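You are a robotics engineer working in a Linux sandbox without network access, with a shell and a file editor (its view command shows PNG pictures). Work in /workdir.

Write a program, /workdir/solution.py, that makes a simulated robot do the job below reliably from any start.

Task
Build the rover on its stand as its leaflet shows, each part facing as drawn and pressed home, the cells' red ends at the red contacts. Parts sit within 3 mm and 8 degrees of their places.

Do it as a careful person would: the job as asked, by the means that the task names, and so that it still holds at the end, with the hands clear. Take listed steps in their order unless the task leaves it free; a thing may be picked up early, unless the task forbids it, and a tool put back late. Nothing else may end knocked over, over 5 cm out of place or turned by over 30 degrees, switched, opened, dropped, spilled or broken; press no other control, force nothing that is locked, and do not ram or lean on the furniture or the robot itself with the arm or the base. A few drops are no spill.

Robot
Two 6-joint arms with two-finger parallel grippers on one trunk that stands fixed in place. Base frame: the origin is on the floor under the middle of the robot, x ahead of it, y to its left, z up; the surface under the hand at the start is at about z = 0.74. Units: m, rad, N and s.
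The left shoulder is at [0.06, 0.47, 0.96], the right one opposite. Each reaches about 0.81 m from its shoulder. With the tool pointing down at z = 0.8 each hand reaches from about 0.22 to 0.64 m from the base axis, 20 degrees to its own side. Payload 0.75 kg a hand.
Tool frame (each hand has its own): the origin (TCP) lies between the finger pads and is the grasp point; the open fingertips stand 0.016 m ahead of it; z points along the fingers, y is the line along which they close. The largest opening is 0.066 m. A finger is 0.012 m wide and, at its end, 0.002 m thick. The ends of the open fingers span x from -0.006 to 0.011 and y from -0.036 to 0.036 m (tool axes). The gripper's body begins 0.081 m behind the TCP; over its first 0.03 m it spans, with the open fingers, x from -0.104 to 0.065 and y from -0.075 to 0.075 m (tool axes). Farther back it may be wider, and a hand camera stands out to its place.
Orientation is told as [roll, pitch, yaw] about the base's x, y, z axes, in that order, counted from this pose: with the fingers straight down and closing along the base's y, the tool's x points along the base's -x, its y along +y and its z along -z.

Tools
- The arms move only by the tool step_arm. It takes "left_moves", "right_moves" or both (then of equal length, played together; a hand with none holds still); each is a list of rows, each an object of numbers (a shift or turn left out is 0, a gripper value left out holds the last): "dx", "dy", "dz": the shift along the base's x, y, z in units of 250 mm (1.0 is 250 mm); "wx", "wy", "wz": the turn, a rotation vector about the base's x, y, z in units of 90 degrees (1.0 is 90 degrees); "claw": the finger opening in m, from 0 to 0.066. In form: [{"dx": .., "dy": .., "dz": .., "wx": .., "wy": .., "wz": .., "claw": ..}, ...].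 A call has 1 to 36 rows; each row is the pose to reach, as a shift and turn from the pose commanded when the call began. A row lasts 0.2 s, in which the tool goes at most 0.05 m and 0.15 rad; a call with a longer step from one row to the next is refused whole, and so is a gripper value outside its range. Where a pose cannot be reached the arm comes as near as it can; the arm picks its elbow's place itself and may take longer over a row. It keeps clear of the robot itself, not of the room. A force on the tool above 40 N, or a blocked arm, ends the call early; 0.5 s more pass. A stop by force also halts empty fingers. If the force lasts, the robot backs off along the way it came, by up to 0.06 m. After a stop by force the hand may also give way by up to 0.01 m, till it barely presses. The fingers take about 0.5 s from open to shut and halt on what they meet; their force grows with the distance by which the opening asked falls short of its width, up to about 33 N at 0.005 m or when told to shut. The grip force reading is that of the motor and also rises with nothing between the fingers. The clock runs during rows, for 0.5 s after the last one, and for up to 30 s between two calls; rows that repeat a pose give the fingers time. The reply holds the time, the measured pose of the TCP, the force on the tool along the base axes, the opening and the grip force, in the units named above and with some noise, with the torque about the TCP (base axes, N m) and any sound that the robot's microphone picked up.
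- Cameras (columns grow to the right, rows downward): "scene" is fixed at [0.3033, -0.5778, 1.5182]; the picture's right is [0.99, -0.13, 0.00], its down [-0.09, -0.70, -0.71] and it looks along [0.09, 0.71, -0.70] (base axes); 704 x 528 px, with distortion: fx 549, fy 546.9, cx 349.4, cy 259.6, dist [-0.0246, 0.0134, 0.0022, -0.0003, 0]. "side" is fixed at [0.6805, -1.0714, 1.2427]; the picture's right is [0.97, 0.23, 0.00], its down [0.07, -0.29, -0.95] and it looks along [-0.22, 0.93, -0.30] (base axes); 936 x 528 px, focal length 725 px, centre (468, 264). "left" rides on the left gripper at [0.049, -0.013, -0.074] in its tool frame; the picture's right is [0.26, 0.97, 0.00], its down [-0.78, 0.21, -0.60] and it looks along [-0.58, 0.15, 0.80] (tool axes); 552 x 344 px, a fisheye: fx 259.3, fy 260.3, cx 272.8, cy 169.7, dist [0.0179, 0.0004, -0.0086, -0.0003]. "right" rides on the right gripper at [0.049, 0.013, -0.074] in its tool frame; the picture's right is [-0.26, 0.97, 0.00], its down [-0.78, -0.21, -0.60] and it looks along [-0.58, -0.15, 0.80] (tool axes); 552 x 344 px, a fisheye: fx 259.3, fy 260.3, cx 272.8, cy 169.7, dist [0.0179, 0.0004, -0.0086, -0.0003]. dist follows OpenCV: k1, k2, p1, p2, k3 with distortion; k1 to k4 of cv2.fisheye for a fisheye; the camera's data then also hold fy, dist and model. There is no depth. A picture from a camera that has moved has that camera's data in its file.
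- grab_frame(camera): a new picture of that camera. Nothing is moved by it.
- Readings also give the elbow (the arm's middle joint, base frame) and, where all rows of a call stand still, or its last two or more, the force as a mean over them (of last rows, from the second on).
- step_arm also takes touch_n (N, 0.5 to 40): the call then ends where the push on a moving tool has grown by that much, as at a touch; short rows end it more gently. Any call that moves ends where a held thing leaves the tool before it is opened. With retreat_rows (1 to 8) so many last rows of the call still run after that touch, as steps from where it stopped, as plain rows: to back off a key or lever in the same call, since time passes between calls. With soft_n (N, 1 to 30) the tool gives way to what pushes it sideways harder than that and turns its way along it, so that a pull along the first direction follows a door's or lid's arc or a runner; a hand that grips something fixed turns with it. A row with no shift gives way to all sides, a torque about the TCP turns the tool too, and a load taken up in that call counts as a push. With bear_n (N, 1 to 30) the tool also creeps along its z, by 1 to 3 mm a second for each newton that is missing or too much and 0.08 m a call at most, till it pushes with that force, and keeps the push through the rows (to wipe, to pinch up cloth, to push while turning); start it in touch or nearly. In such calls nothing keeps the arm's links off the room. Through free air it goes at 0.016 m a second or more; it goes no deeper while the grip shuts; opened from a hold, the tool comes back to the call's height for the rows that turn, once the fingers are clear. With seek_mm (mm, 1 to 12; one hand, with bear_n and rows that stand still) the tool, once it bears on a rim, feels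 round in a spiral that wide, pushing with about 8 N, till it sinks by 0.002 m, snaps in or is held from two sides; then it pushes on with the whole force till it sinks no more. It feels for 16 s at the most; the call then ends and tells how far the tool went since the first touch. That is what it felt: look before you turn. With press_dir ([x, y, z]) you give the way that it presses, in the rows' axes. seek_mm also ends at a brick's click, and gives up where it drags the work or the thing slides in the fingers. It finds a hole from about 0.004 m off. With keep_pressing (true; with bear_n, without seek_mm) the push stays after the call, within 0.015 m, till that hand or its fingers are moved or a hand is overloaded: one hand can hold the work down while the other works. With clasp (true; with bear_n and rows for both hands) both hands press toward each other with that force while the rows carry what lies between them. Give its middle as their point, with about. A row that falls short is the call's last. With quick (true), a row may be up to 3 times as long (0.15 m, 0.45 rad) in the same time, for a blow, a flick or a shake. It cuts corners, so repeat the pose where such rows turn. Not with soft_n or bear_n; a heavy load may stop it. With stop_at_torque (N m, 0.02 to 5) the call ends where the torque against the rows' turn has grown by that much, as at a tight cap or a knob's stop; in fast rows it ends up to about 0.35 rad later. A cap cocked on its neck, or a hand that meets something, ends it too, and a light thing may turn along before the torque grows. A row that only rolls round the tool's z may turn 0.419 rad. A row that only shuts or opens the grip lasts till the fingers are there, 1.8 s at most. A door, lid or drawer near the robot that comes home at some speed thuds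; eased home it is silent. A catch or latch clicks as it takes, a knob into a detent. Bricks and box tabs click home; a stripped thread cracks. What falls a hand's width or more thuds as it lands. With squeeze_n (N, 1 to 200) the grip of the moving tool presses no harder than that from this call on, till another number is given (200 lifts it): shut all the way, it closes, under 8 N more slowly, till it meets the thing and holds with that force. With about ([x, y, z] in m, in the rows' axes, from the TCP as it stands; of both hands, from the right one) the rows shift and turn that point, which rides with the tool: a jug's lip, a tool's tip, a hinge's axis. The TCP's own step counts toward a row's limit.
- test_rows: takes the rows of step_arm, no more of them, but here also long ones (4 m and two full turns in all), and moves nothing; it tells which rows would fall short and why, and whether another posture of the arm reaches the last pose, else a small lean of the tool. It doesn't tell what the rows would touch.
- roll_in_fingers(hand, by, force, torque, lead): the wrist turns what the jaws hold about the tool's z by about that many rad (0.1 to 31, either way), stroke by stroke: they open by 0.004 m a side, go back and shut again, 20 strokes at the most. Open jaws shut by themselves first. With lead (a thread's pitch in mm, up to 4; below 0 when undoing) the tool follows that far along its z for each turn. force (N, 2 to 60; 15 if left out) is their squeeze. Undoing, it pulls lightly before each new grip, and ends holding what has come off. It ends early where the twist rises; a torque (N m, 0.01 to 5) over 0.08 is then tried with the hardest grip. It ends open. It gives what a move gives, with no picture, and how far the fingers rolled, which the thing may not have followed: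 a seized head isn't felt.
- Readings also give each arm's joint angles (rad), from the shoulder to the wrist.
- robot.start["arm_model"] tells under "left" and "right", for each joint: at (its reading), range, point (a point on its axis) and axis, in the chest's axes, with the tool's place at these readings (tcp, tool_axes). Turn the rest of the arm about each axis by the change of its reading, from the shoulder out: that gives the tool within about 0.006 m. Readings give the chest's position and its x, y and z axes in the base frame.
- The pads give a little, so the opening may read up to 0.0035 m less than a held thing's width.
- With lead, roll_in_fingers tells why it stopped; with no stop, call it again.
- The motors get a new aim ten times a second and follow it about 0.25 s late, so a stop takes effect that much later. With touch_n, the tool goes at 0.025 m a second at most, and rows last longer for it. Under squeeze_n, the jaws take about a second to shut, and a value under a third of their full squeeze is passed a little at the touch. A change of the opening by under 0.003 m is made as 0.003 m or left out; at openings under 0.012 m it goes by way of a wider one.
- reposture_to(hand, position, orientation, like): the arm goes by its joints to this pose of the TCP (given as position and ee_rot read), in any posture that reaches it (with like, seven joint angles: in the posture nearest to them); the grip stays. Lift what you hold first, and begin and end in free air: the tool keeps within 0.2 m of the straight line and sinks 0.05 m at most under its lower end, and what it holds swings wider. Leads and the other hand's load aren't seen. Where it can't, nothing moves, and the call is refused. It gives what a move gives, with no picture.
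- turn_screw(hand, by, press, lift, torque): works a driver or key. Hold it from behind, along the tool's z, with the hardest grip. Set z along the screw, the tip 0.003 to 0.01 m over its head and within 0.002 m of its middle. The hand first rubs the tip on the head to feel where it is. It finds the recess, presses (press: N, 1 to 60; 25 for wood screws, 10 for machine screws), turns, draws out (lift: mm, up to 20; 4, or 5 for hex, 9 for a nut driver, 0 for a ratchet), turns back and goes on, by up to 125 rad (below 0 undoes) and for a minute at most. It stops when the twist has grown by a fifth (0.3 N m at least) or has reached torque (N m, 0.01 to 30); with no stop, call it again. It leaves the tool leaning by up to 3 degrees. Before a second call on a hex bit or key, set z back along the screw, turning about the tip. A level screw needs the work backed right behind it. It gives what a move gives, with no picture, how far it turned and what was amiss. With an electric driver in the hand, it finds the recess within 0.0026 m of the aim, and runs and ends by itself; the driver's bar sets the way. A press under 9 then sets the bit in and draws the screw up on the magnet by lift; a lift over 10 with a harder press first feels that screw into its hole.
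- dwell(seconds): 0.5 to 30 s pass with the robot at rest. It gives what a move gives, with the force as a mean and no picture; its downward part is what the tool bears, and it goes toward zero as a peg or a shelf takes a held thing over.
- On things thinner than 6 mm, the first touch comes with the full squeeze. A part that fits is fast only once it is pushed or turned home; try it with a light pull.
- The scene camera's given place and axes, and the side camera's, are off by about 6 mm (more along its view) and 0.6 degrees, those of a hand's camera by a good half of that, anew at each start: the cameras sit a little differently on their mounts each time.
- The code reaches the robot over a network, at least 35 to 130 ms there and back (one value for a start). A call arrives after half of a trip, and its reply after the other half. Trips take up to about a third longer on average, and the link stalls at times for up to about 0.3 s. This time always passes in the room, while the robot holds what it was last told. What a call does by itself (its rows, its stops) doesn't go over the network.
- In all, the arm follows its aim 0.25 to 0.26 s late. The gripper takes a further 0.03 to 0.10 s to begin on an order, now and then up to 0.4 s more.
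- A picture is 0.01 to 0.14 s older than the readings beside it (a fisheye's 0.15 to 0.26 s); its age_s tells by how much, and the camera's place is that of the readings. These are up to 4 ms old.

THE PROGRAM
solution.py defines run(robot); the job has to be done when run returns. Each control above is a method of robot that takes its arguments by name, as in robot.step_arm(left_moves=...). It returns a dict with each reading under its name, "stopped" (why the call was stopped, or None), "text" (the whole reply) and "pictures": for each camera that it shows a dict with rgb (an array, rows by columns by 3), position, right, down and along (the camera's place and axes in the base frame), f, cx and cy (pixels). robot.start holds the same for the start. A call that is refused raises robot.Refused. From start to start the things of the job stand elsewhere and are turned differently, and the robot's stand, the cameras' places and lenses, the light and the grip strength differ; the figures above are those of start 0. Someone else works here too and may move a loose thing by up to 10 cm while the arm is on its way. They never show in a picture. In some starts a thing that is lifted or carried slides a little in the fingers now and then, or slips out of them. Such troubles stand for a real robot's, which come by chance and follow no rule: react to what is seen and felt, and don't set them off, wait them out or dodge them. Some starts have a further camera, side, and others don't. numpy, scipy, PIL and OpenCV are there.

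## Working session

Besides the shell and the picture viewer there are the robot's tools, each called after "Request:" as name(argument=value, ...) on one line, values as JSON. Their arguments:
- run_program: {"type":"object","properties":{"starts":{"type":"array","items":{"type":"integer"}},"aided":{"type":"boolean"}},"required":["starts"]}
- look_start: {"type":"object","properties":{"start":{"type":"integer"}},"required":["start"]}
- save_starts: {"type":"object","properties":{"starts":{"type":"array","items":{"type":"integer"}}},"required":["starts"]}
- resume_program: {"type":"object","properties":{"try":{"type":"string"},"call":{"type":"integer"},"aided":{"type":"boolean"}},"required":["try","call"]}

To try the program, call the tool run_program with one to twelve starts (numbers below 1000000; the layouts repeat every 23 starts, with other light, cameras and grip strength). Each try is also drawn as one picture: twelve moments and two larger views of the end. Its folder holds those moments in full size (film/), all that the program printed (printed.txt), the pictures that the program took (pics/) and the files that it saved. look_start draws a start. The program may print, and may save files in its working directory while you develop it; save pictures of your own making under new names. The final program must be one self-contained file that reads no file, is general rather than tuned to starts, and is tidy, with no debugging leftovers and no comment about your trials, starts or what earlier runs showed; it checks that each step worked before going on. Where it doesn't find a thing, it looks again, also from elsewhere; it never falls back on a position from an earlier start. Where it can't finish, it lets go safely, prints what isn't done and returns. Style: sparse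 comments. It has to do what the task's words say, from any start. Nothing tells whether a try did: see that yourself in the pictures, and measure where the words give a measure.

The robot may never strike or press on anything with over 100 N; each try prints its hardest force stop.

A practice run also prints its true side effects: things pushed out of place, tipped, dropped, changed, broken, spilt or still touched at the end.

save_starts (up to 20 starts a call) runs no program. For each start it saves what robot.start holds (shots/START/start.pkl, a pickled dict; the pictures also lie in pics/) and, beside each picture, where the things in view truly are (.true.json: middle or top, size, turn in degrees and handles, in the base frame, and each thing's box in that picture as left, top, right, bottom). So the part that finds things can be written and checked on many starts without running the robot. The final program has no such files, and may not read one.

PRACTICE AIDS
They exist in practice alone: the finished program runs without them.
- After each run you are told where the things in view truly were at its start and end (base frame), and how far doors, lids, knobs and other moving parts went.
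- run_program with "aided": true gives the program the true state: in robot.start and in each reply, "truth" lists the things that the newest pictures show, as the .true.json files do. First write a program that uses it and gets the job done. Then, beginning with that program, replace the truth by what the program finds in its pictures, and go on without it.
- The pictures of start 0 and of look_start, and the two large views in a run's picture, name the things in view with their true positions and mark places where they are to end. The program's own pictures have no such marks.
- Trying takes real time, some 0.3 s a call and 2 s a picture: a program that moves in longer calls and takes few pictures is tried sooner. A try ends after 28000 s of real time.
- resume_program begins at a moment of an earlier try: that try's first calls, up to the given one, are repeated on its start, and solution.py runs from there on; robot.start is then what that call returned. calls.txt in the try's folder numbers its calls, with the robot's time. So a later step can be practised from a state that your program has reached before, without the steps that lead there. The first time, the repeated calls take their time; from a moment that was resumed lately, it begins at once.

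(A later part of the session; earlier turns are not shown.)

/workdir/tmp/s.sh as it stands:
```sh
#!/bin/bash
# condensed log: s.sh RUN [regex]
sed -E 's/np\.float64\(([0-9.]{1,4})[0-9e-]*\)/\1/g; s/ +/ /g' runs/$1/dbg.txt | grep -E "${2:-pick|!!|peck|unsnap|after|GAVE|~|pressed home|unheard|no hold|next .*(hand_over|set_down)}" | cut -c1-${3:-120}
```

```bash
cd /workdir; for r in runs/027*; do echo "=== $r"; tmp/s.sh $(basename $r) '!!|GAVE|~ stop|rake|thud|pop|stroke|heard: [^s]|peck .* [12]$|unsnapped|pressed home|no hold' 150; done 2>&1 | head -200
```

```text
=== runs/027_start101
 223 c132 p39 rake fuse [ 268.6 -228.2 2.4] [(None, 25.0), ('bumper', 5.2), ('mast', 5.8)]
 255 c152 p43 next bumper right [('stroke', inf), ('hand_over', 18.3)]
 291 c173 p46 next bumper left [('stroke', inf), ('hand_over', 12.5)]
 321 c194 p49 next bumper right [('stroke', 4.4)]
 339 c205 p50 stroke bumper right [-91.9 -91.9 0. ] height 1.8
 389 c227 p55 !! the fuse can't be reached
1088 c680 p154 rake range sensor [152.9 39.7 7.4] [(None, 25.0), ('mast', 17.9)]
1144 c712 p159 !! the mast sat askew in the fingers
1170 c729 p163 next mast right [('stroke', inf), ('hand_over', 19.2), ('set_down', 20.6)]
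1197 c746 p166 next mast left [('stroke', 11.3), ('hand_over', 25.0)]
1213 c753 p167 stroke mast left [ 33.6 125.6 0. ] height 1.0
1250 c765 p170 !! the range sensor isn't where it was seen
1430 c861 p203 rake range sensor [185.5 158. 7.4] [(None, 25.0), ('mast', 7.9)]
1464 c879 p207 next mast left [('stroke', 6.5)]
1480 c889 p208 stroke mast left [ 0. 130. 0.] height -0.4
1505 c899 p211 !! the range sensor isn't where it was seen
1684 c1005 p234 !! the mast isn't where it was seen
1705 c1013 p237 !! the mast isn't where it was seen
1728 c1023 p242 rake mast [182.9 2.1 13.1] [(None, 25.0)]
1728 c1023 p242 !! the mast can't be reached
1738 c1027 p244 rake mast [183. 2.1 12.9] [(None, 25.0)]
1738 c1027 p244 !! the mast can't be reached
1746 c1031 p246 rake mast [182.8 2.8 13.1] [(None, 25.0)]
1746 c1031 p246 !! the mast can't be reached
1755 c1035 p248 rake mast [183.2 1.9 13.4] [(None, 25.0)]
1755 c1035 p248 !! the mast can't be reached
1762 c1039 p250 rake mast [183. 1.8 13.7] [(None, 25.0)]
1762 c1039 p250 !! the mast can't be reached
1771 c1043 p252 rake mast [183. 1.9 13.1] [(None, 25.0)]
1771 c1043 p252 !! the mast can't be reached
1782 c1047 p254 rake mast [182.8 1.8 13.1] [(None, 25.0)]
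1782 c1047 p254 !! the mast can't be reached
1791 c1051 p256 rake mast [183. 1.6 13. ] [(None, 25.0)]
1791 c1051 p256 !! the mast can't be reached
1801 c1055 p258 rake mast [182.9 1.9 13.1] [(None, 25.0)]
1801 c1055 p258 !! the mast can't be reached
1810 c1059 p260 rake mast [182.8 1.3 13. ] [(None, 25.0)]
1810 c1059 p260 !! the mast can't be reached
1818 c1063 p262 rake mast [182.8 2. 13.1] [(None, 25.0)]
1818 c1063 p262 !! the mast can't be reached
1818 c1063 p262 GAVE UP mast the mast can't be reached
=== runs/027_start105
 109 c44 p19 rake mast [169.3 26.8 8.8] [(None, 25.0), ('bumper', 17.5)]
 155 c65 p23 next bumper right [('stroke', inf), ('hand_over', 17.8), ('set_down', 22.5)]
 185 c83 p26 next bumper left [('stroke', 10.1), ('hand_over', 15.2), ('set_down', 22.6)]
 197 c91 p27 stroke bumper left [-18.1 67.6 0. ] height 0.3
 228 c102 p29 rake mast [167.2 60.7 11.1] [(None, 25.0), ('bumper', 0.0)]
 228 c102 p29 next bumper left [('stroke', 7.2)]
 258 c117 p30 stroke bumper left [-125.6 33.6 0. ] height -1.3
 294 c130 p33 !! the mast isn't where it was seen
 498 c258 p62 !! the fuse sat askew in the fingers
1174 c715 p157 !! the range sensor isn't between the fingers
1210 c739 p162 !! the range sensor sat askew in the fingers
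=== runs/027_start112
 401 c231 p58 unsnapped fuse [-2.6 1.1 4. 1.5 1.2 -1.3]
 418 c243 p64 peck fuse 1
 454 c263 p66 unsnapped fuse [-2.2 -3.3 7.1 -0.2 0.6 -0.5]
 464 c269 p68 peck fuse 2
 492 c284 p70 unsnapped fuse [-2.6 -1.6 8.3 0.5 -0.6 -1.1]
 495 c285 p70 !! the fuse doesn't go in
 559 c321 p80 unsnapped fuse [-4. -3.9 5.7 0.7 0. -0.5]
 575 c328 p82 peck fuse 1
 598 c339 p84 unsnapped fuse [ 5. -5.7 2.1 -0. -0.3 -0.4]
 615 c346 p86 peck fuse 2
 657 c366 p88 unsnapped fuse [ 8.8 1. 5.4 1.7 -1.1 -1.3]
 660 c367 p88 !! the fuse doesn't go in
 897 c526 p119 unsnapped lamp [ 0.1 0.5 1.7 0. 0.7 -0.4]
 933 c550 p126 pressed home lamp True 1.2
1190 c739 p159 ~ stopped in row 6 (left hand): the held thing left the tool; the commanded pose is now the measured one stopped in row 6 (left hand): 
1193 c740 p160 !! the computer has slipped out
1263 c789 p171 ~ stopped in row 6 (left hand): the held thing left the tool; the commanded pose is now the measured one stopped in row 6 (left hand): 
1265 c790 p172 !! the computer has slipped out
1699 c1065 p235 unsnapped bumper [-2.3 -2.7 8.7 0.2 2.8 0.5]
1715 c1074 p239 peck bumper 1
1784 c1113 p242 unsnapped bumper [-0. 1.2 6.2 11.6 0.9 0.4]
1797 c1119 p244 peck bumper 2
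1854 c1156 p247 unsnapped bumper [-0.5 -4.7 1.1 6.8 -1.8 0.1]
1858 c1157 p247 !! the bumper doesn't go in
1933 c1204 p254 unsnapped bumper [ -1.5 -7.8 7.6 -10.9 10.3 -1.6]
1950 c1213 p258 peck bumper 1
2006 c1251 p261 unsnapped bumper [ 0.8 1.2 4.5 -4. -1.7 0.4]
2077 c1298 p270 pressed home bumper True 1.4
=== runs/027_start114
 561 c342 p89 rake heat sink [170.9 -20.3 8. ] [(None, 25.0), ('bumper', 11.2), ('mast', 11.8)]
 594 c358 p93 next bumper right [('stroke', 10.7), ('hand_over', 21.5)]
 610 c366 p94 stroke bumper right [ -0. -130. 0.] height 2.1
1019 c613 p148 ~ stopped in row 11 (right hand): the held thing left the tool; the commanded pose is now the measured one stopped in row 11 (right han
1023 c613 p148 !! the arm was stopped on its way
1023 c614 p149 !! the range sensor has slipped out
1189 c721 p171 ~ stopped in row 6 (right hand): the held thing left the tool; the commanded pose is now the measured one stopped in row 6 (right hand)
1191 c722 p172 !! the mast has slipped out
=== runs/027_start93
 100 c45 p19 rake mast [178.6 110.6 8.9] [(None, 25.0), ('bumper', 15.0)]
 134 c63 p23 next bumper right [('stroke', inf), ('hand_over', 16.1)]
 165 c82 p26 next bumper left [('stroke', 8.6), ('hand_over', 22.2)]
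 176 c89 p27 stroke bumper left [ 0. 130. 0.] height -0.2
 436 c266 p67 rake lamp [154. 17.6 12. ] [(None, 25.0), ('bumper', 9.3), ('mast', 14.2)]
 472 c287 p72 next bumper left [('stroke', 11.5), ('hand_over', 13.7)]
 492 c298 p73 stroke bumper left [ 0. 130. 0.] height -0.5
 533 c320 p78 !! the lamp can't be reached
 540 c324 p80 !! the lamp can't be reached
 555 c330 p82 !! the lamp can't be reached
 562 c334 p84 rake lamp [157.4 152.5 6.7] [(None, 25.0), ('bumper', 9.6), ('mast', 6.9)]
 599 c353 p88 next mast left [('stroke', 4.2)]
 616 c364 p89 stroke mast left [ 0. 130. 0.] height -0.2
 637 c374 p92 !! the lamp isn't where it was seen
 755 c442 p109 unsnapped lamp [ 2.1 6.5 7.9 2.1 10. 0.6]
 762 c447 p111 peck lamp 1
 922 c557 p133 unsnapped computer [-0.4 0.1 1.5 0.4 1.7 0.6]
 965 c585 p140 pressed home computer True 1.1
1350 c845 p189 !! the range sensor can't be reached
1358 c849 p191 !! the range sensor can't be reached
1365 c853 p193 !! the range sensor can't be reached
1372 c857 p195 rake range sensor [ 212.5 -211. 7.4] [(None, 25.0), ('mast', 9.6)]
1405 c877 p199 next mast left [('stroke', inf), ('hand_over', 11.5), ('set_down', 17.2)]
1441 c898 p202 next mast right [('stroke', 3.8)]
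1460 c908 p203 stroke mast right [-25.9 -96.6 0. ] height 2.0
1480 c918 p206 !! the range sensor isn't where it was seen
=== runs/027_start95
 102 c44 p19 rake mast [188.5 0.5 9.8] [(None, 25.0), ('bumper', 24.6)]
 131 c61 p23 next bumper right [('stroke', 11.4), ('hand_over', 25.3)]
 147 c72 p24 stroke bumper right [-50. 86.6 0. ] height 0.0
1112 c719 p161 !! the mast can't be reached
1120 c723 p163 !! the mast can't be reached
1130 c727 p165 !! the mast can't be reached
1138 c731 p167 rake mast [139.2 80.9 9.6] [(None, 25.0)]
1138 c731 p167 !! the mast can't be reached
1148 c735 p169 rake mast [139.9 80.6 9.1] [(None, 25.0)]
1148 c735 p169 !! the mast can't be reached
1156 c739 p171 rake mast [139.8 81. 9.5] [(None, 25.0)]
1156 c739 p171 !! the mast can't be reached
1164 c743 p173 rake mast [139.6 80.6 8.9] [(None, 25.0)]
1164 c743 p173 !! the mast can't be reached
1172 c747 p175 rake mast [139.4 80.9 9.4] [(None, 25.0)]
1172 c747 p175 !! the mast can't be reached
1182 c751 p177 rake mast [139.6 80.3 8.9] [(None, 25.0)]
1182 c751 p177 !! the mast can't be reached
1190 c755 p179 rake mast [139.3 80.7 9.5] [(None, 25.0)]
1190 c755 p179 !! the mast can't be reached
1200 c759 p181 rake mast [140.1 81.1 9.2] [(None, 25.0)]
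1200 c759 p181 !! the mast can't be reached
1207 c763 p183 rake mast [139.5 80.9 9.6] [(None, 25.0)]
1207 c763 p183 !! the mast can't be reached
1207 c763 p183 GAVE UP mast the mast can't be reached
=== runs/027_start96
 466 c280 p66 unsnapped lamp [-0.3 0.1 4.3 -0.2 -0.4 -0.1]
 503 c304 p73 pressed home lamp True 1.3
 592 c363 p87 !! no place to leave the computer
 592 c364 p88 !! no place to leave the computer
 592 c365 p89 !! no place to leave the computer
 592 c366 p90 !! no place to leave the computer
 592 c367 p91 !! no place to leave the computer
 592 c368 p92 !! no place to leave the computer
 592 c369 p93 !! no place to leave the computer
 592 c370 p94 !! no place to leave the computer
 592 c371 p95 !! no place to leave the computer
 592 c372 p96 !! no place to leave the computer
 592 c373 p97 !! no place to leave the computer
 592 c374 p98 !! no place to leave the computer
 592 c374 p98 GAVE UP computer no place to leave the computer
 605 c376 p98 ~ None heard: thud
=== runs/027_start98
 247 c146 p40 !! the fingers can't get round the fuse
 309 c183 p48 !! the fuse isn't where it was seen
 319 c189 p51 !! the fuse isn't where it was seen
 634 c388 p96 !! no place to leave the computer
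 634 c389 p97 !! no place to leave the computer
 634 c390 p98 !! no place to leave the computer
 634 c391 p99 !! no place to leave the computer
```

```bash
cd /workdir; cat src/j_build.py
```

```text
# ---------------------------------------------------------------- handling parts

class OutOfReach(Trouble):
    """No hand can get its fingers round a part."""


STEPS, SETBACKS, FAR, STICKS = 26, 12, 675, ("mast", "bumper")


class Handler(Finder):
    """Picks parts up, regrasps them and sets them down."""

    @staticmethod
    def held(part):
        return part.holder.tool @ part.grip

    @staticmethod
    def pinch(arm, part, G):
        arm.grip(0, 12 if part.kind.edgewise(G) else 200)

    def close_on(self, arm, part, seen, G, width, skew=(0, 0)):
        """From the standoff: moves the fingers round a part seen at this pose and shuts them; gives the grip."""
        T = skewed(seen @ G, skew)
        if not arm.glide(T @ pose((0, 0, -15)), 0.3) or arm.creep(T, PAD, T[:3, 2], 7) > 2.5 + self.leeway:
            raise Trouble(f"the fingers can't get round the {part.name}")
        error = between(pose(PAD), inv(G) @ inv(seen) @ arm.tool @ pose(PAD)) * (1, 0, 1, 0, 1, 0)
        least = max(0.9 * width - 2.5, 0.15)
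        if any(skew):
            arm.grip(0, 12)
        if not any(skew) or least < arm.gap < width + 6:
            self.pinch(arm, part, G)
        dbg("closed", part.name, error[[0, 2]], "gap %.1f of %.1f" % (arm.gap, width), arm.reading("grasp_force"))
        if not least < arm.gap < width + 3.5:
            raise Trouble(f"the {part.name} isn't between the fingers")
        return inv(G @ nudged(pose(PAD), error) @ pose(-PAD))

    def let_go(self, arm, T):
        """Opens the fingers as far as there is room, leaving their part at pose T, and draws the hand back."""
        part, opening = arm.load, arm.gap + np.array([16, 12, 9, 6.0])
        arm.load = part.holder = None
        roomy = clearance(self.obstacles(part), *hand_at(np.array([arm.tool] * 4), opening, arm.side)) > 1
        part.T = T
        arm.grip(opening[roomy.argmax() if roomy.any() else -1])
        self.withdraw(arm)

    def withdraw(self, arm):
        tool = arm.tool
        ways = [STANDOFF * unit(k * EZ - tool[:3, 2]) for k in (0, 0.4, 1, 3)]
        rooms = [self.room(arm, np.array([arm.joints(shifted(tool, way * k)) for k in (0.25, 0.5, 1)])).min()
                 if np.isfinite(arm.strain(shifted(tool, way)[None])[1][0]) else -np.inf for way in ways]
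        arm.glide(shifted(tool, ways[np.argmax(np.minimum(rooms, 1) - np.arange(4) * 0.3)]), 0.2)

    def way_out(self, arm):
        """The way to lift what a hand has just taken: straight up, unless something hangs over it."""
        tool = arm.tool
        ways = [30 * unit(EZ - k * tool[:3, 2] * (1, 1, 0)) for k in (0, 1, 4)]
        rooms = [self.room(arm, np.array([arm.joints(shifted(tool, way * k)) for k in (0.5, 1)])).min() for way in ways]
        return ways[np.argmax(np.minimum(rooms, 0) - np.arange(3))]

    def fetch(self, plan, lift=None):
        """Picks a part up from where it was just examined."""
        part = plan.part
        seen, part.T = part.T, shifted(part.T, -self.sunk(part) * EZ)
        for cost, arm, G, width, skew in plan.picks()[:10]:
            self.park(self.other(arm))
            T, opening = skewed(part.T @ G, skew), width + OPEN + 0.3 * np.abs(skew).sum()
            route = self.route(arm, arm.joints(T @ BACK), opening)
            dbg("pick", part.name, arm.name, "cost %.1f" % cost, skew, width, G[:3, 2], apply(G, PAD), "sunk %.1f" % (seen - part.T)[2, 3], "" if route else "NO ROUTE")
            if route:
                break
        else:
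            raise OutOfReach(f"the {part.name} can't be reached")
        try:
            if not arm.follow(route, claw=opening):
                raise Trouble("the arm was stopped on its way")
            seen, score = self.match(part, seen, [self.look(arm, part)], (2, 2, 1), (2, 2, 4))
            if score < FAINTEST:
                raise Trouble(f"the {part.name} isn't where it was seen")
            part.taken(arm, self.close_on(arm, part, seen, G, width, skew), width, score)
        except Trouble:
            arm.shunned.append(T)
            arm.grip(opening)
            self.withdraw(arm)
            raise
        arm.glide(shifted(arm.tool, self.way_out(arm) if lift is None else lift), 0.2)
        try:
            self.check_grip(arm)
        except Missing:
            arm.shunned.append(T)
            raise

    def check_grip(self, arm, witness=None):
        """Looks at how the part sits in the fingers, with the other hand's camera too if that is the witness."""
        part = arm.load
        pictures = [self.look(hand, part) for hand in (witness, arm) if hand]
        pictures, tool = [p for p in pictures[:-1] if p.sighted] + pictures[-1:], arm.tool
        alone, T = len(pictures) == 1, tool @ shifted(part.grip, -apply(part.grip, part.pinched) * EY)
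        seen, score = self.match(part, T, pictures, (2, 0.5, 1.5) if alone else 2.5, (2, 6, 2) if alone else (3, 6, 3), tool[:3, :3])
        if score < 0.6 * part.likeness or not alone:
            wider = self.match(part, T, pictures, (6, 1.5, 6), (6, 25, 6), tool[:3, :3])
            seen, score = wider if wider[1] > score + 0.1 else (seen, score)
        dbg("grip" if alone else "watch", part.name, "%.2f" % score, "gap %.1f" % arm.gap, ang(between(part.grip @ pose(part.kind.tip), inv(tool) @ seen @ pose(part.kind.tip))), "BLIND" * bool(witness and alone))
        if arm.gap < 0.6 and (part.width > 3 or score < FAINTEST):
            part.T = T
            arm.load = part.holder = None
            raise Missing(part, "has slipped out")
        if score > 0.1:
            part.grip, part.likeness = inv(tool) @ seen, score if alone else part.likeness

    def carry(self, arm, T):
        """Brings the held part to a pose."""
        self.travel(arm, arm.joints(T @ inv(arm.load.grip)), pace=0.7)
        self.check_grip(arm)

    def hand_over(self, giver, T, G, width):
        part, taker = giver.load, self.other(giver)
        self.carry(giver, T)
        self.travel(taker, taker.joints(self.held(part) @ G @ BACK), width + OPEN)
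        seen, score = self.match(part, self.held(part), [self.look(taker, part)], 2, 2)
        try:
            if score < FAINTEST:
                raise Trouble(f"the {taker.name} hand can't make out the {part.name}")
            grip = self.close_on(taker, part, seen, G, width)
            giver.grip(part.width + OPEN)
            if giver.gap < part.width + OPEN / 2:
                self.pinch(giver, part, inv(part.grip))
                raise Trouble("the fingers are in each other's way")
        except Trouble:
            taker.grip(width + OPEN)
            taker.glide(taker.tool @ BACK, 0.3)
            raise
        giver.load = None
        part.taken(taker, grip, width, score)
        giver.glide(giver.tool @ BACK, 0.2)
        giver.glide(giver.tool @ BACK)
        self.park(giver)
        self.check_grip(taker)

    def set_down(self, arm, T):
        part = arm.load
        self.carry(arm, shifted(T, 30 * EZ))
        arm.glide(shifted(T, 8 * EZ) @ inv(part.grip), 0.3)
        arm.creep(shifted(T, -1.5 * EZ) @ inv(part.grip), apply(part.grip, part.shape.middle), -EZ)
        self.let_go(arm, self.held(part))

    def put_aside(self, arm):
        plan = Plan(self, arm.load)
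        self.park(self.other(arm))
        for flat in (True, False):
            costs, Ts = plan.lay_downs(arm, inv(arm.load.grip), arm.load.width, flat)
            if len(costs):
                return self.set_down(arm, Ts[costs.argmin()])
        raise Trouble(f"no place to leave the {arm.load.name}")

    def forward(self, plan, finish):
        """Finishes a plan with the grasp that holds the part, or has it grasped anew where that is the better way."""
        part = plan.part
        arm, G = part.holder, inv(part.grip)
        if arm.gap > part.width + 0.6 + self.leeway:
            self.put_aside(arm)
            raise Trouble(f"the {part.name} sat askew in the fingers")
        direct = plan.ending(arm, G[None], np.array([part.width]), 1.5)[0]
        ways = [(direct.min(), finish, [plan.goals[direct.argmin()]])]
        if direct.min() > RELAY:
            for _ in range(3):
                ways += [(cost, self.hand_over, rest) for cost, *rest in plan.meetings(arm, G, part.width)[:1]]
                ways += [(cost, self.set_down, rest) for cost, *rest in plan.relays(arm, G, part.width)[:1]]
                if min(way[0] for way in ways) < np.inf:
                    break
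                plan.sweep({arm: plan.grasps.costs for arm in self.arms})
        cost, action, arguments = min(ways, key=lambda way: way[0])
        dbg("next", part.name, arm.name, [(getattr(way[1], "__name__", "finish"), round(float(way[0]), 1)) for way in ways])
        if np.isinf(cost):
            return self.put_aside(arm)
        self.park(self.other(arm))
        return action(arm, *arguments)

    def persist(self, name, step, near=(0, 0, 0)):
        """Repeats a step on a loose part until it succeeds, with a little less room to spare after each setback."""
        setbacks, fumbles, shaken, reason = 0, 0, False, f"the {name} isn't in place"
        for arm in self.arms:
            arm.shunned = []
        for _ in range(STEPS):
            spare, self.leeway = [part for part in self.parts if part.name == name and not part.seat], min(setbacks / 2, 2)
            part = min(spare, key=lambda part: -1 if part.holder else np.inf if part.T is None else length(part.middle - near))
            if part.T is None:
                self.search(spare)
                continue
            try:
                for arm in self.arms:
                    if arm.load and shaken:
                        self.check_grip(arm)
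                    if arm.load and (arm.load is not part or fumbles > 1):
                        self.put_aside(arm)
                fumbles, shaken = fumbles if part.holder else 0, False
                if step(part):
                    return
            except Missing as trouble:
                dbg("!!", trouble)
                spot, trouble.part.T, reason = trouble.part.middle, None, trouble
                self.survey(spot)
            except Trouble as trouble:
                dbg("!!", trouble)
                setbacks, fumbles, shaken, reason = setbacks + 1, fumbles + 1, True, trouble
                if part.seat:
                    return
                if setbacks == SETBACKS:
                    break
        raise Trouble(reason)

    # ------------------------------------------------------------ parts that lie too far away

    def stroke(self, arm, goal):
        """Feels for the mat with the end of the held part and draws it along just above."""
        (start, way), stick = goal, arm.load
        self.carry(arm, shifted(start, 35 * EZ))
        T, feet = start @ inv(stick.grip), apply(start, stick.kind.corners)
        foot = apply(inv(T), feet[feet[:, 2].argmin()])
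        height = min(cast(self.bodies(), corner + EZ, -EZ[None])[0][0] - 1 for corner in feet)
        if not arm.glide(shifted(T, 10 * EZ), 0.3):
            raise Trouble("the arm was stopped on its way")
        arm.creep(shifted(T, -(height + 4) * EZ), foot, -EZ)
        arm.ease(foot, -EZ)
        T = shifted(arm.tool, (height + 1.5) * EZ)
        dbg("stroke", stick.name, arm.name, way, "height %.1f" % apply(arm.tool, foot)[2])
        drawn = arm.glide(T, 0.1) and arm.glide(shifted(T, way + STROKE_GAP * unit(way)), 0.12)
        arm.glide(shifted(arm.tool, 35 * EZ - 5 * unit(way)), 0.2)
        return way if drawn else way / 2

    def raking(self, part):
        """The best plan for pushing a part toward the robot with a long one."""
        plans = [(DETOUR, None)]
        sticks = [other for other in self.parts if other.name in STICKS and other.T is not None and not other.seat and other is not part]
        for stick in [stick for stick in sticks if stick.holder] or sticks:
            with contextlib.suppress(Trouble):
                plan = Raking(self, stick, part)
                plans.append((0 if stick.holder else min((way[0] for way in plan.picks()), default=np.inf), plan))
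        dbg("rake", part.name, part.middle, [(plan and plan.part.name, round(float(cost), 1)) for cost, plan in plans])
        plan = min(plans, key=lambda pair: pair[0])[1]
        if not plan:
            raise Trouble(f"the {part.name} can't be reached")
        return plan

    def rake(self, part):
        def stroke(arm, goal):
            part.T = shifted(part.T, self.stroke(arm, goal))
            return True

        def step(stick):
            if stick.holder:
                return self.forward(plan, stroke)
            self.examine(stick)
            self.fetch(plan)

        for _ in range(3):
            plan = self.raking(part)
            self.persist(plan.part.name, step)
            self.examine(part)
            if self.remoteness(part.middle) < FAR:
                break

    def obtain(self, plan):
        """Picks a part up, or rakes it in where no hand gets to it."""
        try:
            self.fetch(plan)
        except OutOfReach:
            if self.remoteness(plan.part.middle) < FAR and self.leeway < 1.5:
                raise
            self.rake(plan.part)

    def bring_near(self, part):
        if part.holder:
            self.put_aside(part.holder)
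        elif self.remoteness(part.middle) > FAR:
            self.examine(part)
            self.obtain(Plan(self, part))
        return not part.holder and self.remoteness(part.middle) <= FAR and not any(arm.load for arm in self.arms)


# ---------------------------------------------------------------- building

# Steps of push and of the rubbing force across it, in newtons.
FEELING = (6, 0), (7, 1.5), (7, 2.5), (7, 2.5), (8, 3.5)
PRESSING = (13, 0), (19, 0), (24, 0), (28, 0), (28, 2), (31, 0), (30, 3)
HOLDING = 9


class Builder(Handler):
    """Sets the parts in and presses them home."""

    def place(self, seat, like, height=0.0):
        return shifted(self.rover @ seat.T @ like, -height * seat.push)

    def touch(self, arm, spots, costs, way, avoid=None):
        """Sets the fingertips on the best of these spots; gives the point of the tool that touches."""
        Ts, tips, costs = touches(arm, spots, costs, way, self.obstacles(), avoid)
        for T, tip, cost in zip(Ts[:40:4], tips[::4], costs[::4]):
            route = self.route(arm, arm.joints(shifted(T, -30 * way)), 0)
            if route and arm.follow(route, claw=0):
                self.look(arm)
                dbg("touch", arm.name, apply(T, tip), T[:3, 2], "cost %.1f" % cost, "gap %.1f" % arm.gap)
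                if arm.glide(shifted(T, -8 * way), 0.3):
                    arm.creep(shifted(T, 5 * way), tip, way, 5)
                    return tip
        raise Trouble(f"the {arm.name} hand finds no way to press")

    @staticmethod
    def lift_off(arm, point, way):
        """Takes the fingertips off again, standing them more upright where they cling."""
        arm.ease(point, way)
        begin = arm.tool @ pose(point)
        for turn in (0, 12, 24):
            T = nudged(begin, np.r_[0, 0, 0, unit(np.cross(begin[:3, 2], way)) * turn * DEG]) @ pose(-point)
            if turn:
                arm.glide(T, 0.2)
            arm.glide(shifted(T, -9 * way), 0.1)
            dbg("  lift", arm.name, turn, "%.1f" % apart(T, arm.tool)[0], arm.force)
            if apart(T, arm.tool)[0] > 6 or arm.force @ way < 4:
                break
        arm.glide(shifted(arm.tool, -22 * way), 0.2)

    def swept(self, arm, seat):
        """Spheres that fill the room which an arm takes as it works at a seat."""
        tools = [shifted(arm.tool, k * seat.push) for k in (-20, 0, seat.depth + 12)]
        centres, radii = self.bulk(arm, np.array([arm.joints(T) for T in tools]))
        return centres.reshape(-1, 3), np.tile(radii, len(tools))

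    @contextlib.contextmanager
    def steadied(self, worker, seat):
        """Holds the chassis down with the other hand where a push could tip it; tells whether a push is safe."""
        arm, tip = self.other(worker), None
        if seat.overhangs:
            spots = apply(self.rover, np.c_[RESTS, np.full(len(RESTS), 200)])
            spots[:, 2] -= [cast(self.bodies(), spot + (0, 2, 0), -EZ[None])[0][0] for spot in spots]
            with contextlib.suppress(Trouble):
                tip = self.touch(arm, spots, (130 / (spots[:, 0] - STAND_END)) ** 2, -EZ, self.swept(worker, seat))
                for _ in range(2):
                    arm.bear(HOLDING, tip, -EZ)
            dbg("hold" if tip is not None else "no hold")
        yield tip is not None or not seat.overhangs
        if tip is not None:
            self.lift_off(arm, tip, -EZ)

    def watch(self, arm, seat, eyes):
        """Looks at the held part from a second side too, another one than the last of these eyes."""
        part, helper = arm.load, self.other(arm)
        marks = apply(self.held(part), np.vstack([part.skin[:6], [part.kind.tip] * 3]))
        with contextlib.suppress(Trouble):
            self.go_to_view(helper, marks, 160 + part.shape.radius / 3, elevation=35, but=[part],
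                            unlike=[(arm.tool @ arm.mount)[:3, 3]] + eyes[-1:], avoid=self.swept(arm, seat))
            eyes.append((helper.tool @ helper.mount)[:3, 3])
            dbg("  eyes", length(eyes[-1] - marks.mean(0)), np.degrees(np.arccos(unit(eyes[-1] - marks.mean(0)) @ unit((arm.tool @ arm.mount)[:3, 3] - marks.mean(0)))))
        self.check_grip(arm, helper)

    def line_up(self, arm, seat, like, eyes):
        """Holds the part just off its socket."""
        part = arm.load
        for again in (False, True, True):
            if not arm.glide(self.place(seat, like, seat.depth + 10) @ inv(part.grip), 0.2):
                raise Trouble("the arm was stopped on its way")
            grip = part.grip
            if again:
                self.check_grip(arm, self.other(arm))
            else:
                self.watch(arm, seat, eyes)
            if (np.array(part.kind.gap(grip, part.grip)) < (2.5, 2.5 * DEG)).all():
                break
        dbg("  facing %.1f" % part.facing) if part.name == "mast" else 0
        if part.facing < -0.5:
            part.grip, part.pinched, part.facing = part.grip @ ABOUT_FACE, apply(ABOUT_FACE, part.pinched), -part.facing
            arm.glide(shifted(arm.tool, -25 * seat.push), 0.2)
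            raise Trouble(f"the {part.name} faces the wrong way")
        if not arm.reaches(self.place(seat, like, -2) @ inv(part.grip)):
            arm.shunned.append(arm.tool)
            raise Trouble(f"the {part.name} doesn't reach its seat as it is held")

    def drive(self, arm, seat, goal, firmly):
        """Feels for the socket and, once the part stands in it, presses it in."""
        part, snaps, way = arm.load, self.link.snaps, seat.push
        point, target = apply(part.grip, part.kind.tip), apply(goal, part.kind.tip)

        def errors():
            error = target - apply(arm.tool, point)
            dbg("  feel", -error, "push %.1f" % arm.push(way), arm.force)
            return error @ way, error - (error @ way) * way

        arm.creep(goal @ inv(part.grip), point, way, seat.depth)
        left, aside = errors()
        for force, rub in FEELING:
            if left < seat.inside or length(aside) > 5 or self.link.snaps > snaps:
                break
            firmly &= arm.bear(force, point, way, rub, unit(aside) * np.clip(1.5 * length(aside) - 0.8, 0, 2.5))
            left, aside = errors()
        if firmly and left < seat.inside + 1.4 and length(aside) < 3.5:
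            self.press(arm, point, way, left, snaps)
        arm.ease(point, way)

    def press(self, arm, point, way, travel, snaps):
        """Pushes ever harder until a part has snapped home since that count, or gives way where it shouldn't."""
        begin, self.link.jolted = apply(arm.tool, point), True
        for force, rub in PRESSING:
            moved = apply(arm.tool, point) - begin
            if self.link.snaps > snaps or length(np.cross(moved, way)) > 5 or moved @ way > travel + 3 + 0.2 * arm.push(way):
                break
            if not arm.bear(force, point, way, rub):
                break
            dbg("  press", apply(arm.tool, point) - begin, "push %.1f" % arm.push(way), arm.force, self.link.snaps - snaps)

    def perched(self, part, seat, T):
        """Whether a part at pose T stands in its socket."""
        goal = self.place(seat, pose())
        error = apply(T, part.kind.tip) - apply(goal, part.kind.tip)
        return (part.kind.gap(T, goal)[1] < 8 * DEG and length(np.cross(error, seat.push)) < 2.2
                and -3 < -error @ seat.push < seat.inside + 0.5)

    def settle(self, part, seat):
        part.seat, part.T = seat, self.place(seat, pose())

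    def insert(self, seat, arm, like):
        """Sets the held part in its socket and lets go once it has snapped home or stands there safely."""
        part, snaps, eyes = arm.load, self.link.snaps, []
        part.pressed = 0
        self.carry(arm, self.place(seat, like, seat.depth + 25))
        for attempt in range(3):
            self.line_up(arm, seat, like, eyes)
            dbg("peck", part.name, attempt)
            astray = 0.5 * attempt * unit(np.cross(seat.push, RANDOM.normal(size=3)))
            with self.steadied(arm, seat) as safe:
                self.drive(arm, seat, shifted(self.place(seat, like), astray), safe)
            if self.link.snaps <= snaps:
                self.watch(arm, seat, eyes)
                dbg("unsnapped", part.name, ang(between(self.place(seat, like) @ pose(part.kind.tip), self.held(part) @ pose(part.kind.tip))))
            if self.link.snaps > snaps or self.perched(part, seat, self.held(part)):
                self.let_go(arm, self.held(part))
                if self.link.snaps > snaps:
                    self.settle(part, seat)
                self.look(arm)
                dbg_after(self, arm, part, seat, like)
                return
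            arm.glide(shifted(arm.tool, -(seat.depth + 5) * seat.push), 0.1)
        arm.shunned.append(self.place(seat, like) @ inv(part.grip))
        raise Trouble(f"the {part.name} doesn't go in")

    def press_home(self, part, seat):
        """Presses a part that stands in its socket home with the fingertips."""
        goal, snaps = self.place(seat, pose()), self.link.snaps
        height = (apply(goal, part.kind.tip) - apply(part.T, part.kind.tip)) @ seat.push
        spots, costs = apply(goal, seat.tops) - height * seat.push, np.zeros(len(seat.tops))
        arm = min(self.arms, key=lambda arm: touches(arm, spots, costs, seat.push, self.obstacles())[2].min(initial=99)
                  + unsteadiness(self.other(arm), seat))
        self.park(self.other(arm))
        tip = self.touch(arm, spots, costs, seat.push)
        arm.shunned.append(arm.tool)
        with self.steadied(arm, seat) as safe:
            if safe:
                self.press(arm, tip, seat.push, max(height, 0) + 1, snaps)
                part.pressed += 1
            arm.ease(tip, seat.push)
        self.lift_off(arm, tip, seat.push)
        if self.link.snaps > snaps:
            self.settle(part, seat)
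        self.look(arm)
        dbg("pressed home", part.name, bool(part.seat), "%.1f" % height)

    def advance(self, seat, part):
        """Takes a part one step toward its seat; True once it is home."""
        if part.holder:
            self.forward(Seating(self, part, seat), functools.partial(self.insert, seat))
            return bool(part.seat)
        self.examine(part)
        shift, turn = part.kind.gap(part.T, self.place(seat, pose()))
        dbg("lies", part.name, "%.1f %.1f" % (shift, turn / DEG), part.pressed)
        if not self.perched(part, seat, part.T):
            self.obtain(Seating(self, part, seat))
        elif part.pressed < 3:
            self.press_home(part, seat)
        elif shift < 2 and turn < 4 * DEG:
            self.settle(part, seat)
        else:
            self.fetch(Seating(self, part, seat), -(seat.depth + 12) * seat.push)
        return bool(part.seat)

    def fill(self, seat):
        if seat is SEATS[0] or seat.name == "bumper":
            # Only the bumper can rake the mast in, so the mast comes near while the bumper is still loose.
            with contextlib.suppress(Trouble):
                self.persist("mast", self.bring_near)
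        self.persist(seat.name, functools.partial(self.advance, seat), seat.T[:3, 3])

    def finish(self):
        """Lays down whatever is still held and takes the hands away."""
        for arm in sorted(self.arms, key=lambda arm: bool(arm.load)):
            with contextlib.suppress(Trouble):
                if arm.load:
                    self.put_aside(arm)
            with contextlib.suppress(Trouble):
                self.park(arm)


def run(robot):
    builder = Builder(robot, [Part(seat.name) for seat in SEATS])
    try:
        builder.survey(pictures=builder.set_up())
        for seat in SEATS:
            builder.fill(seat)
    except Trouble as trouble:
        print(f"Not finished: {trouble}. Not in place:", ", ".join(part.name for part in builder.parts if not part.seat))
    builder.finish()
```

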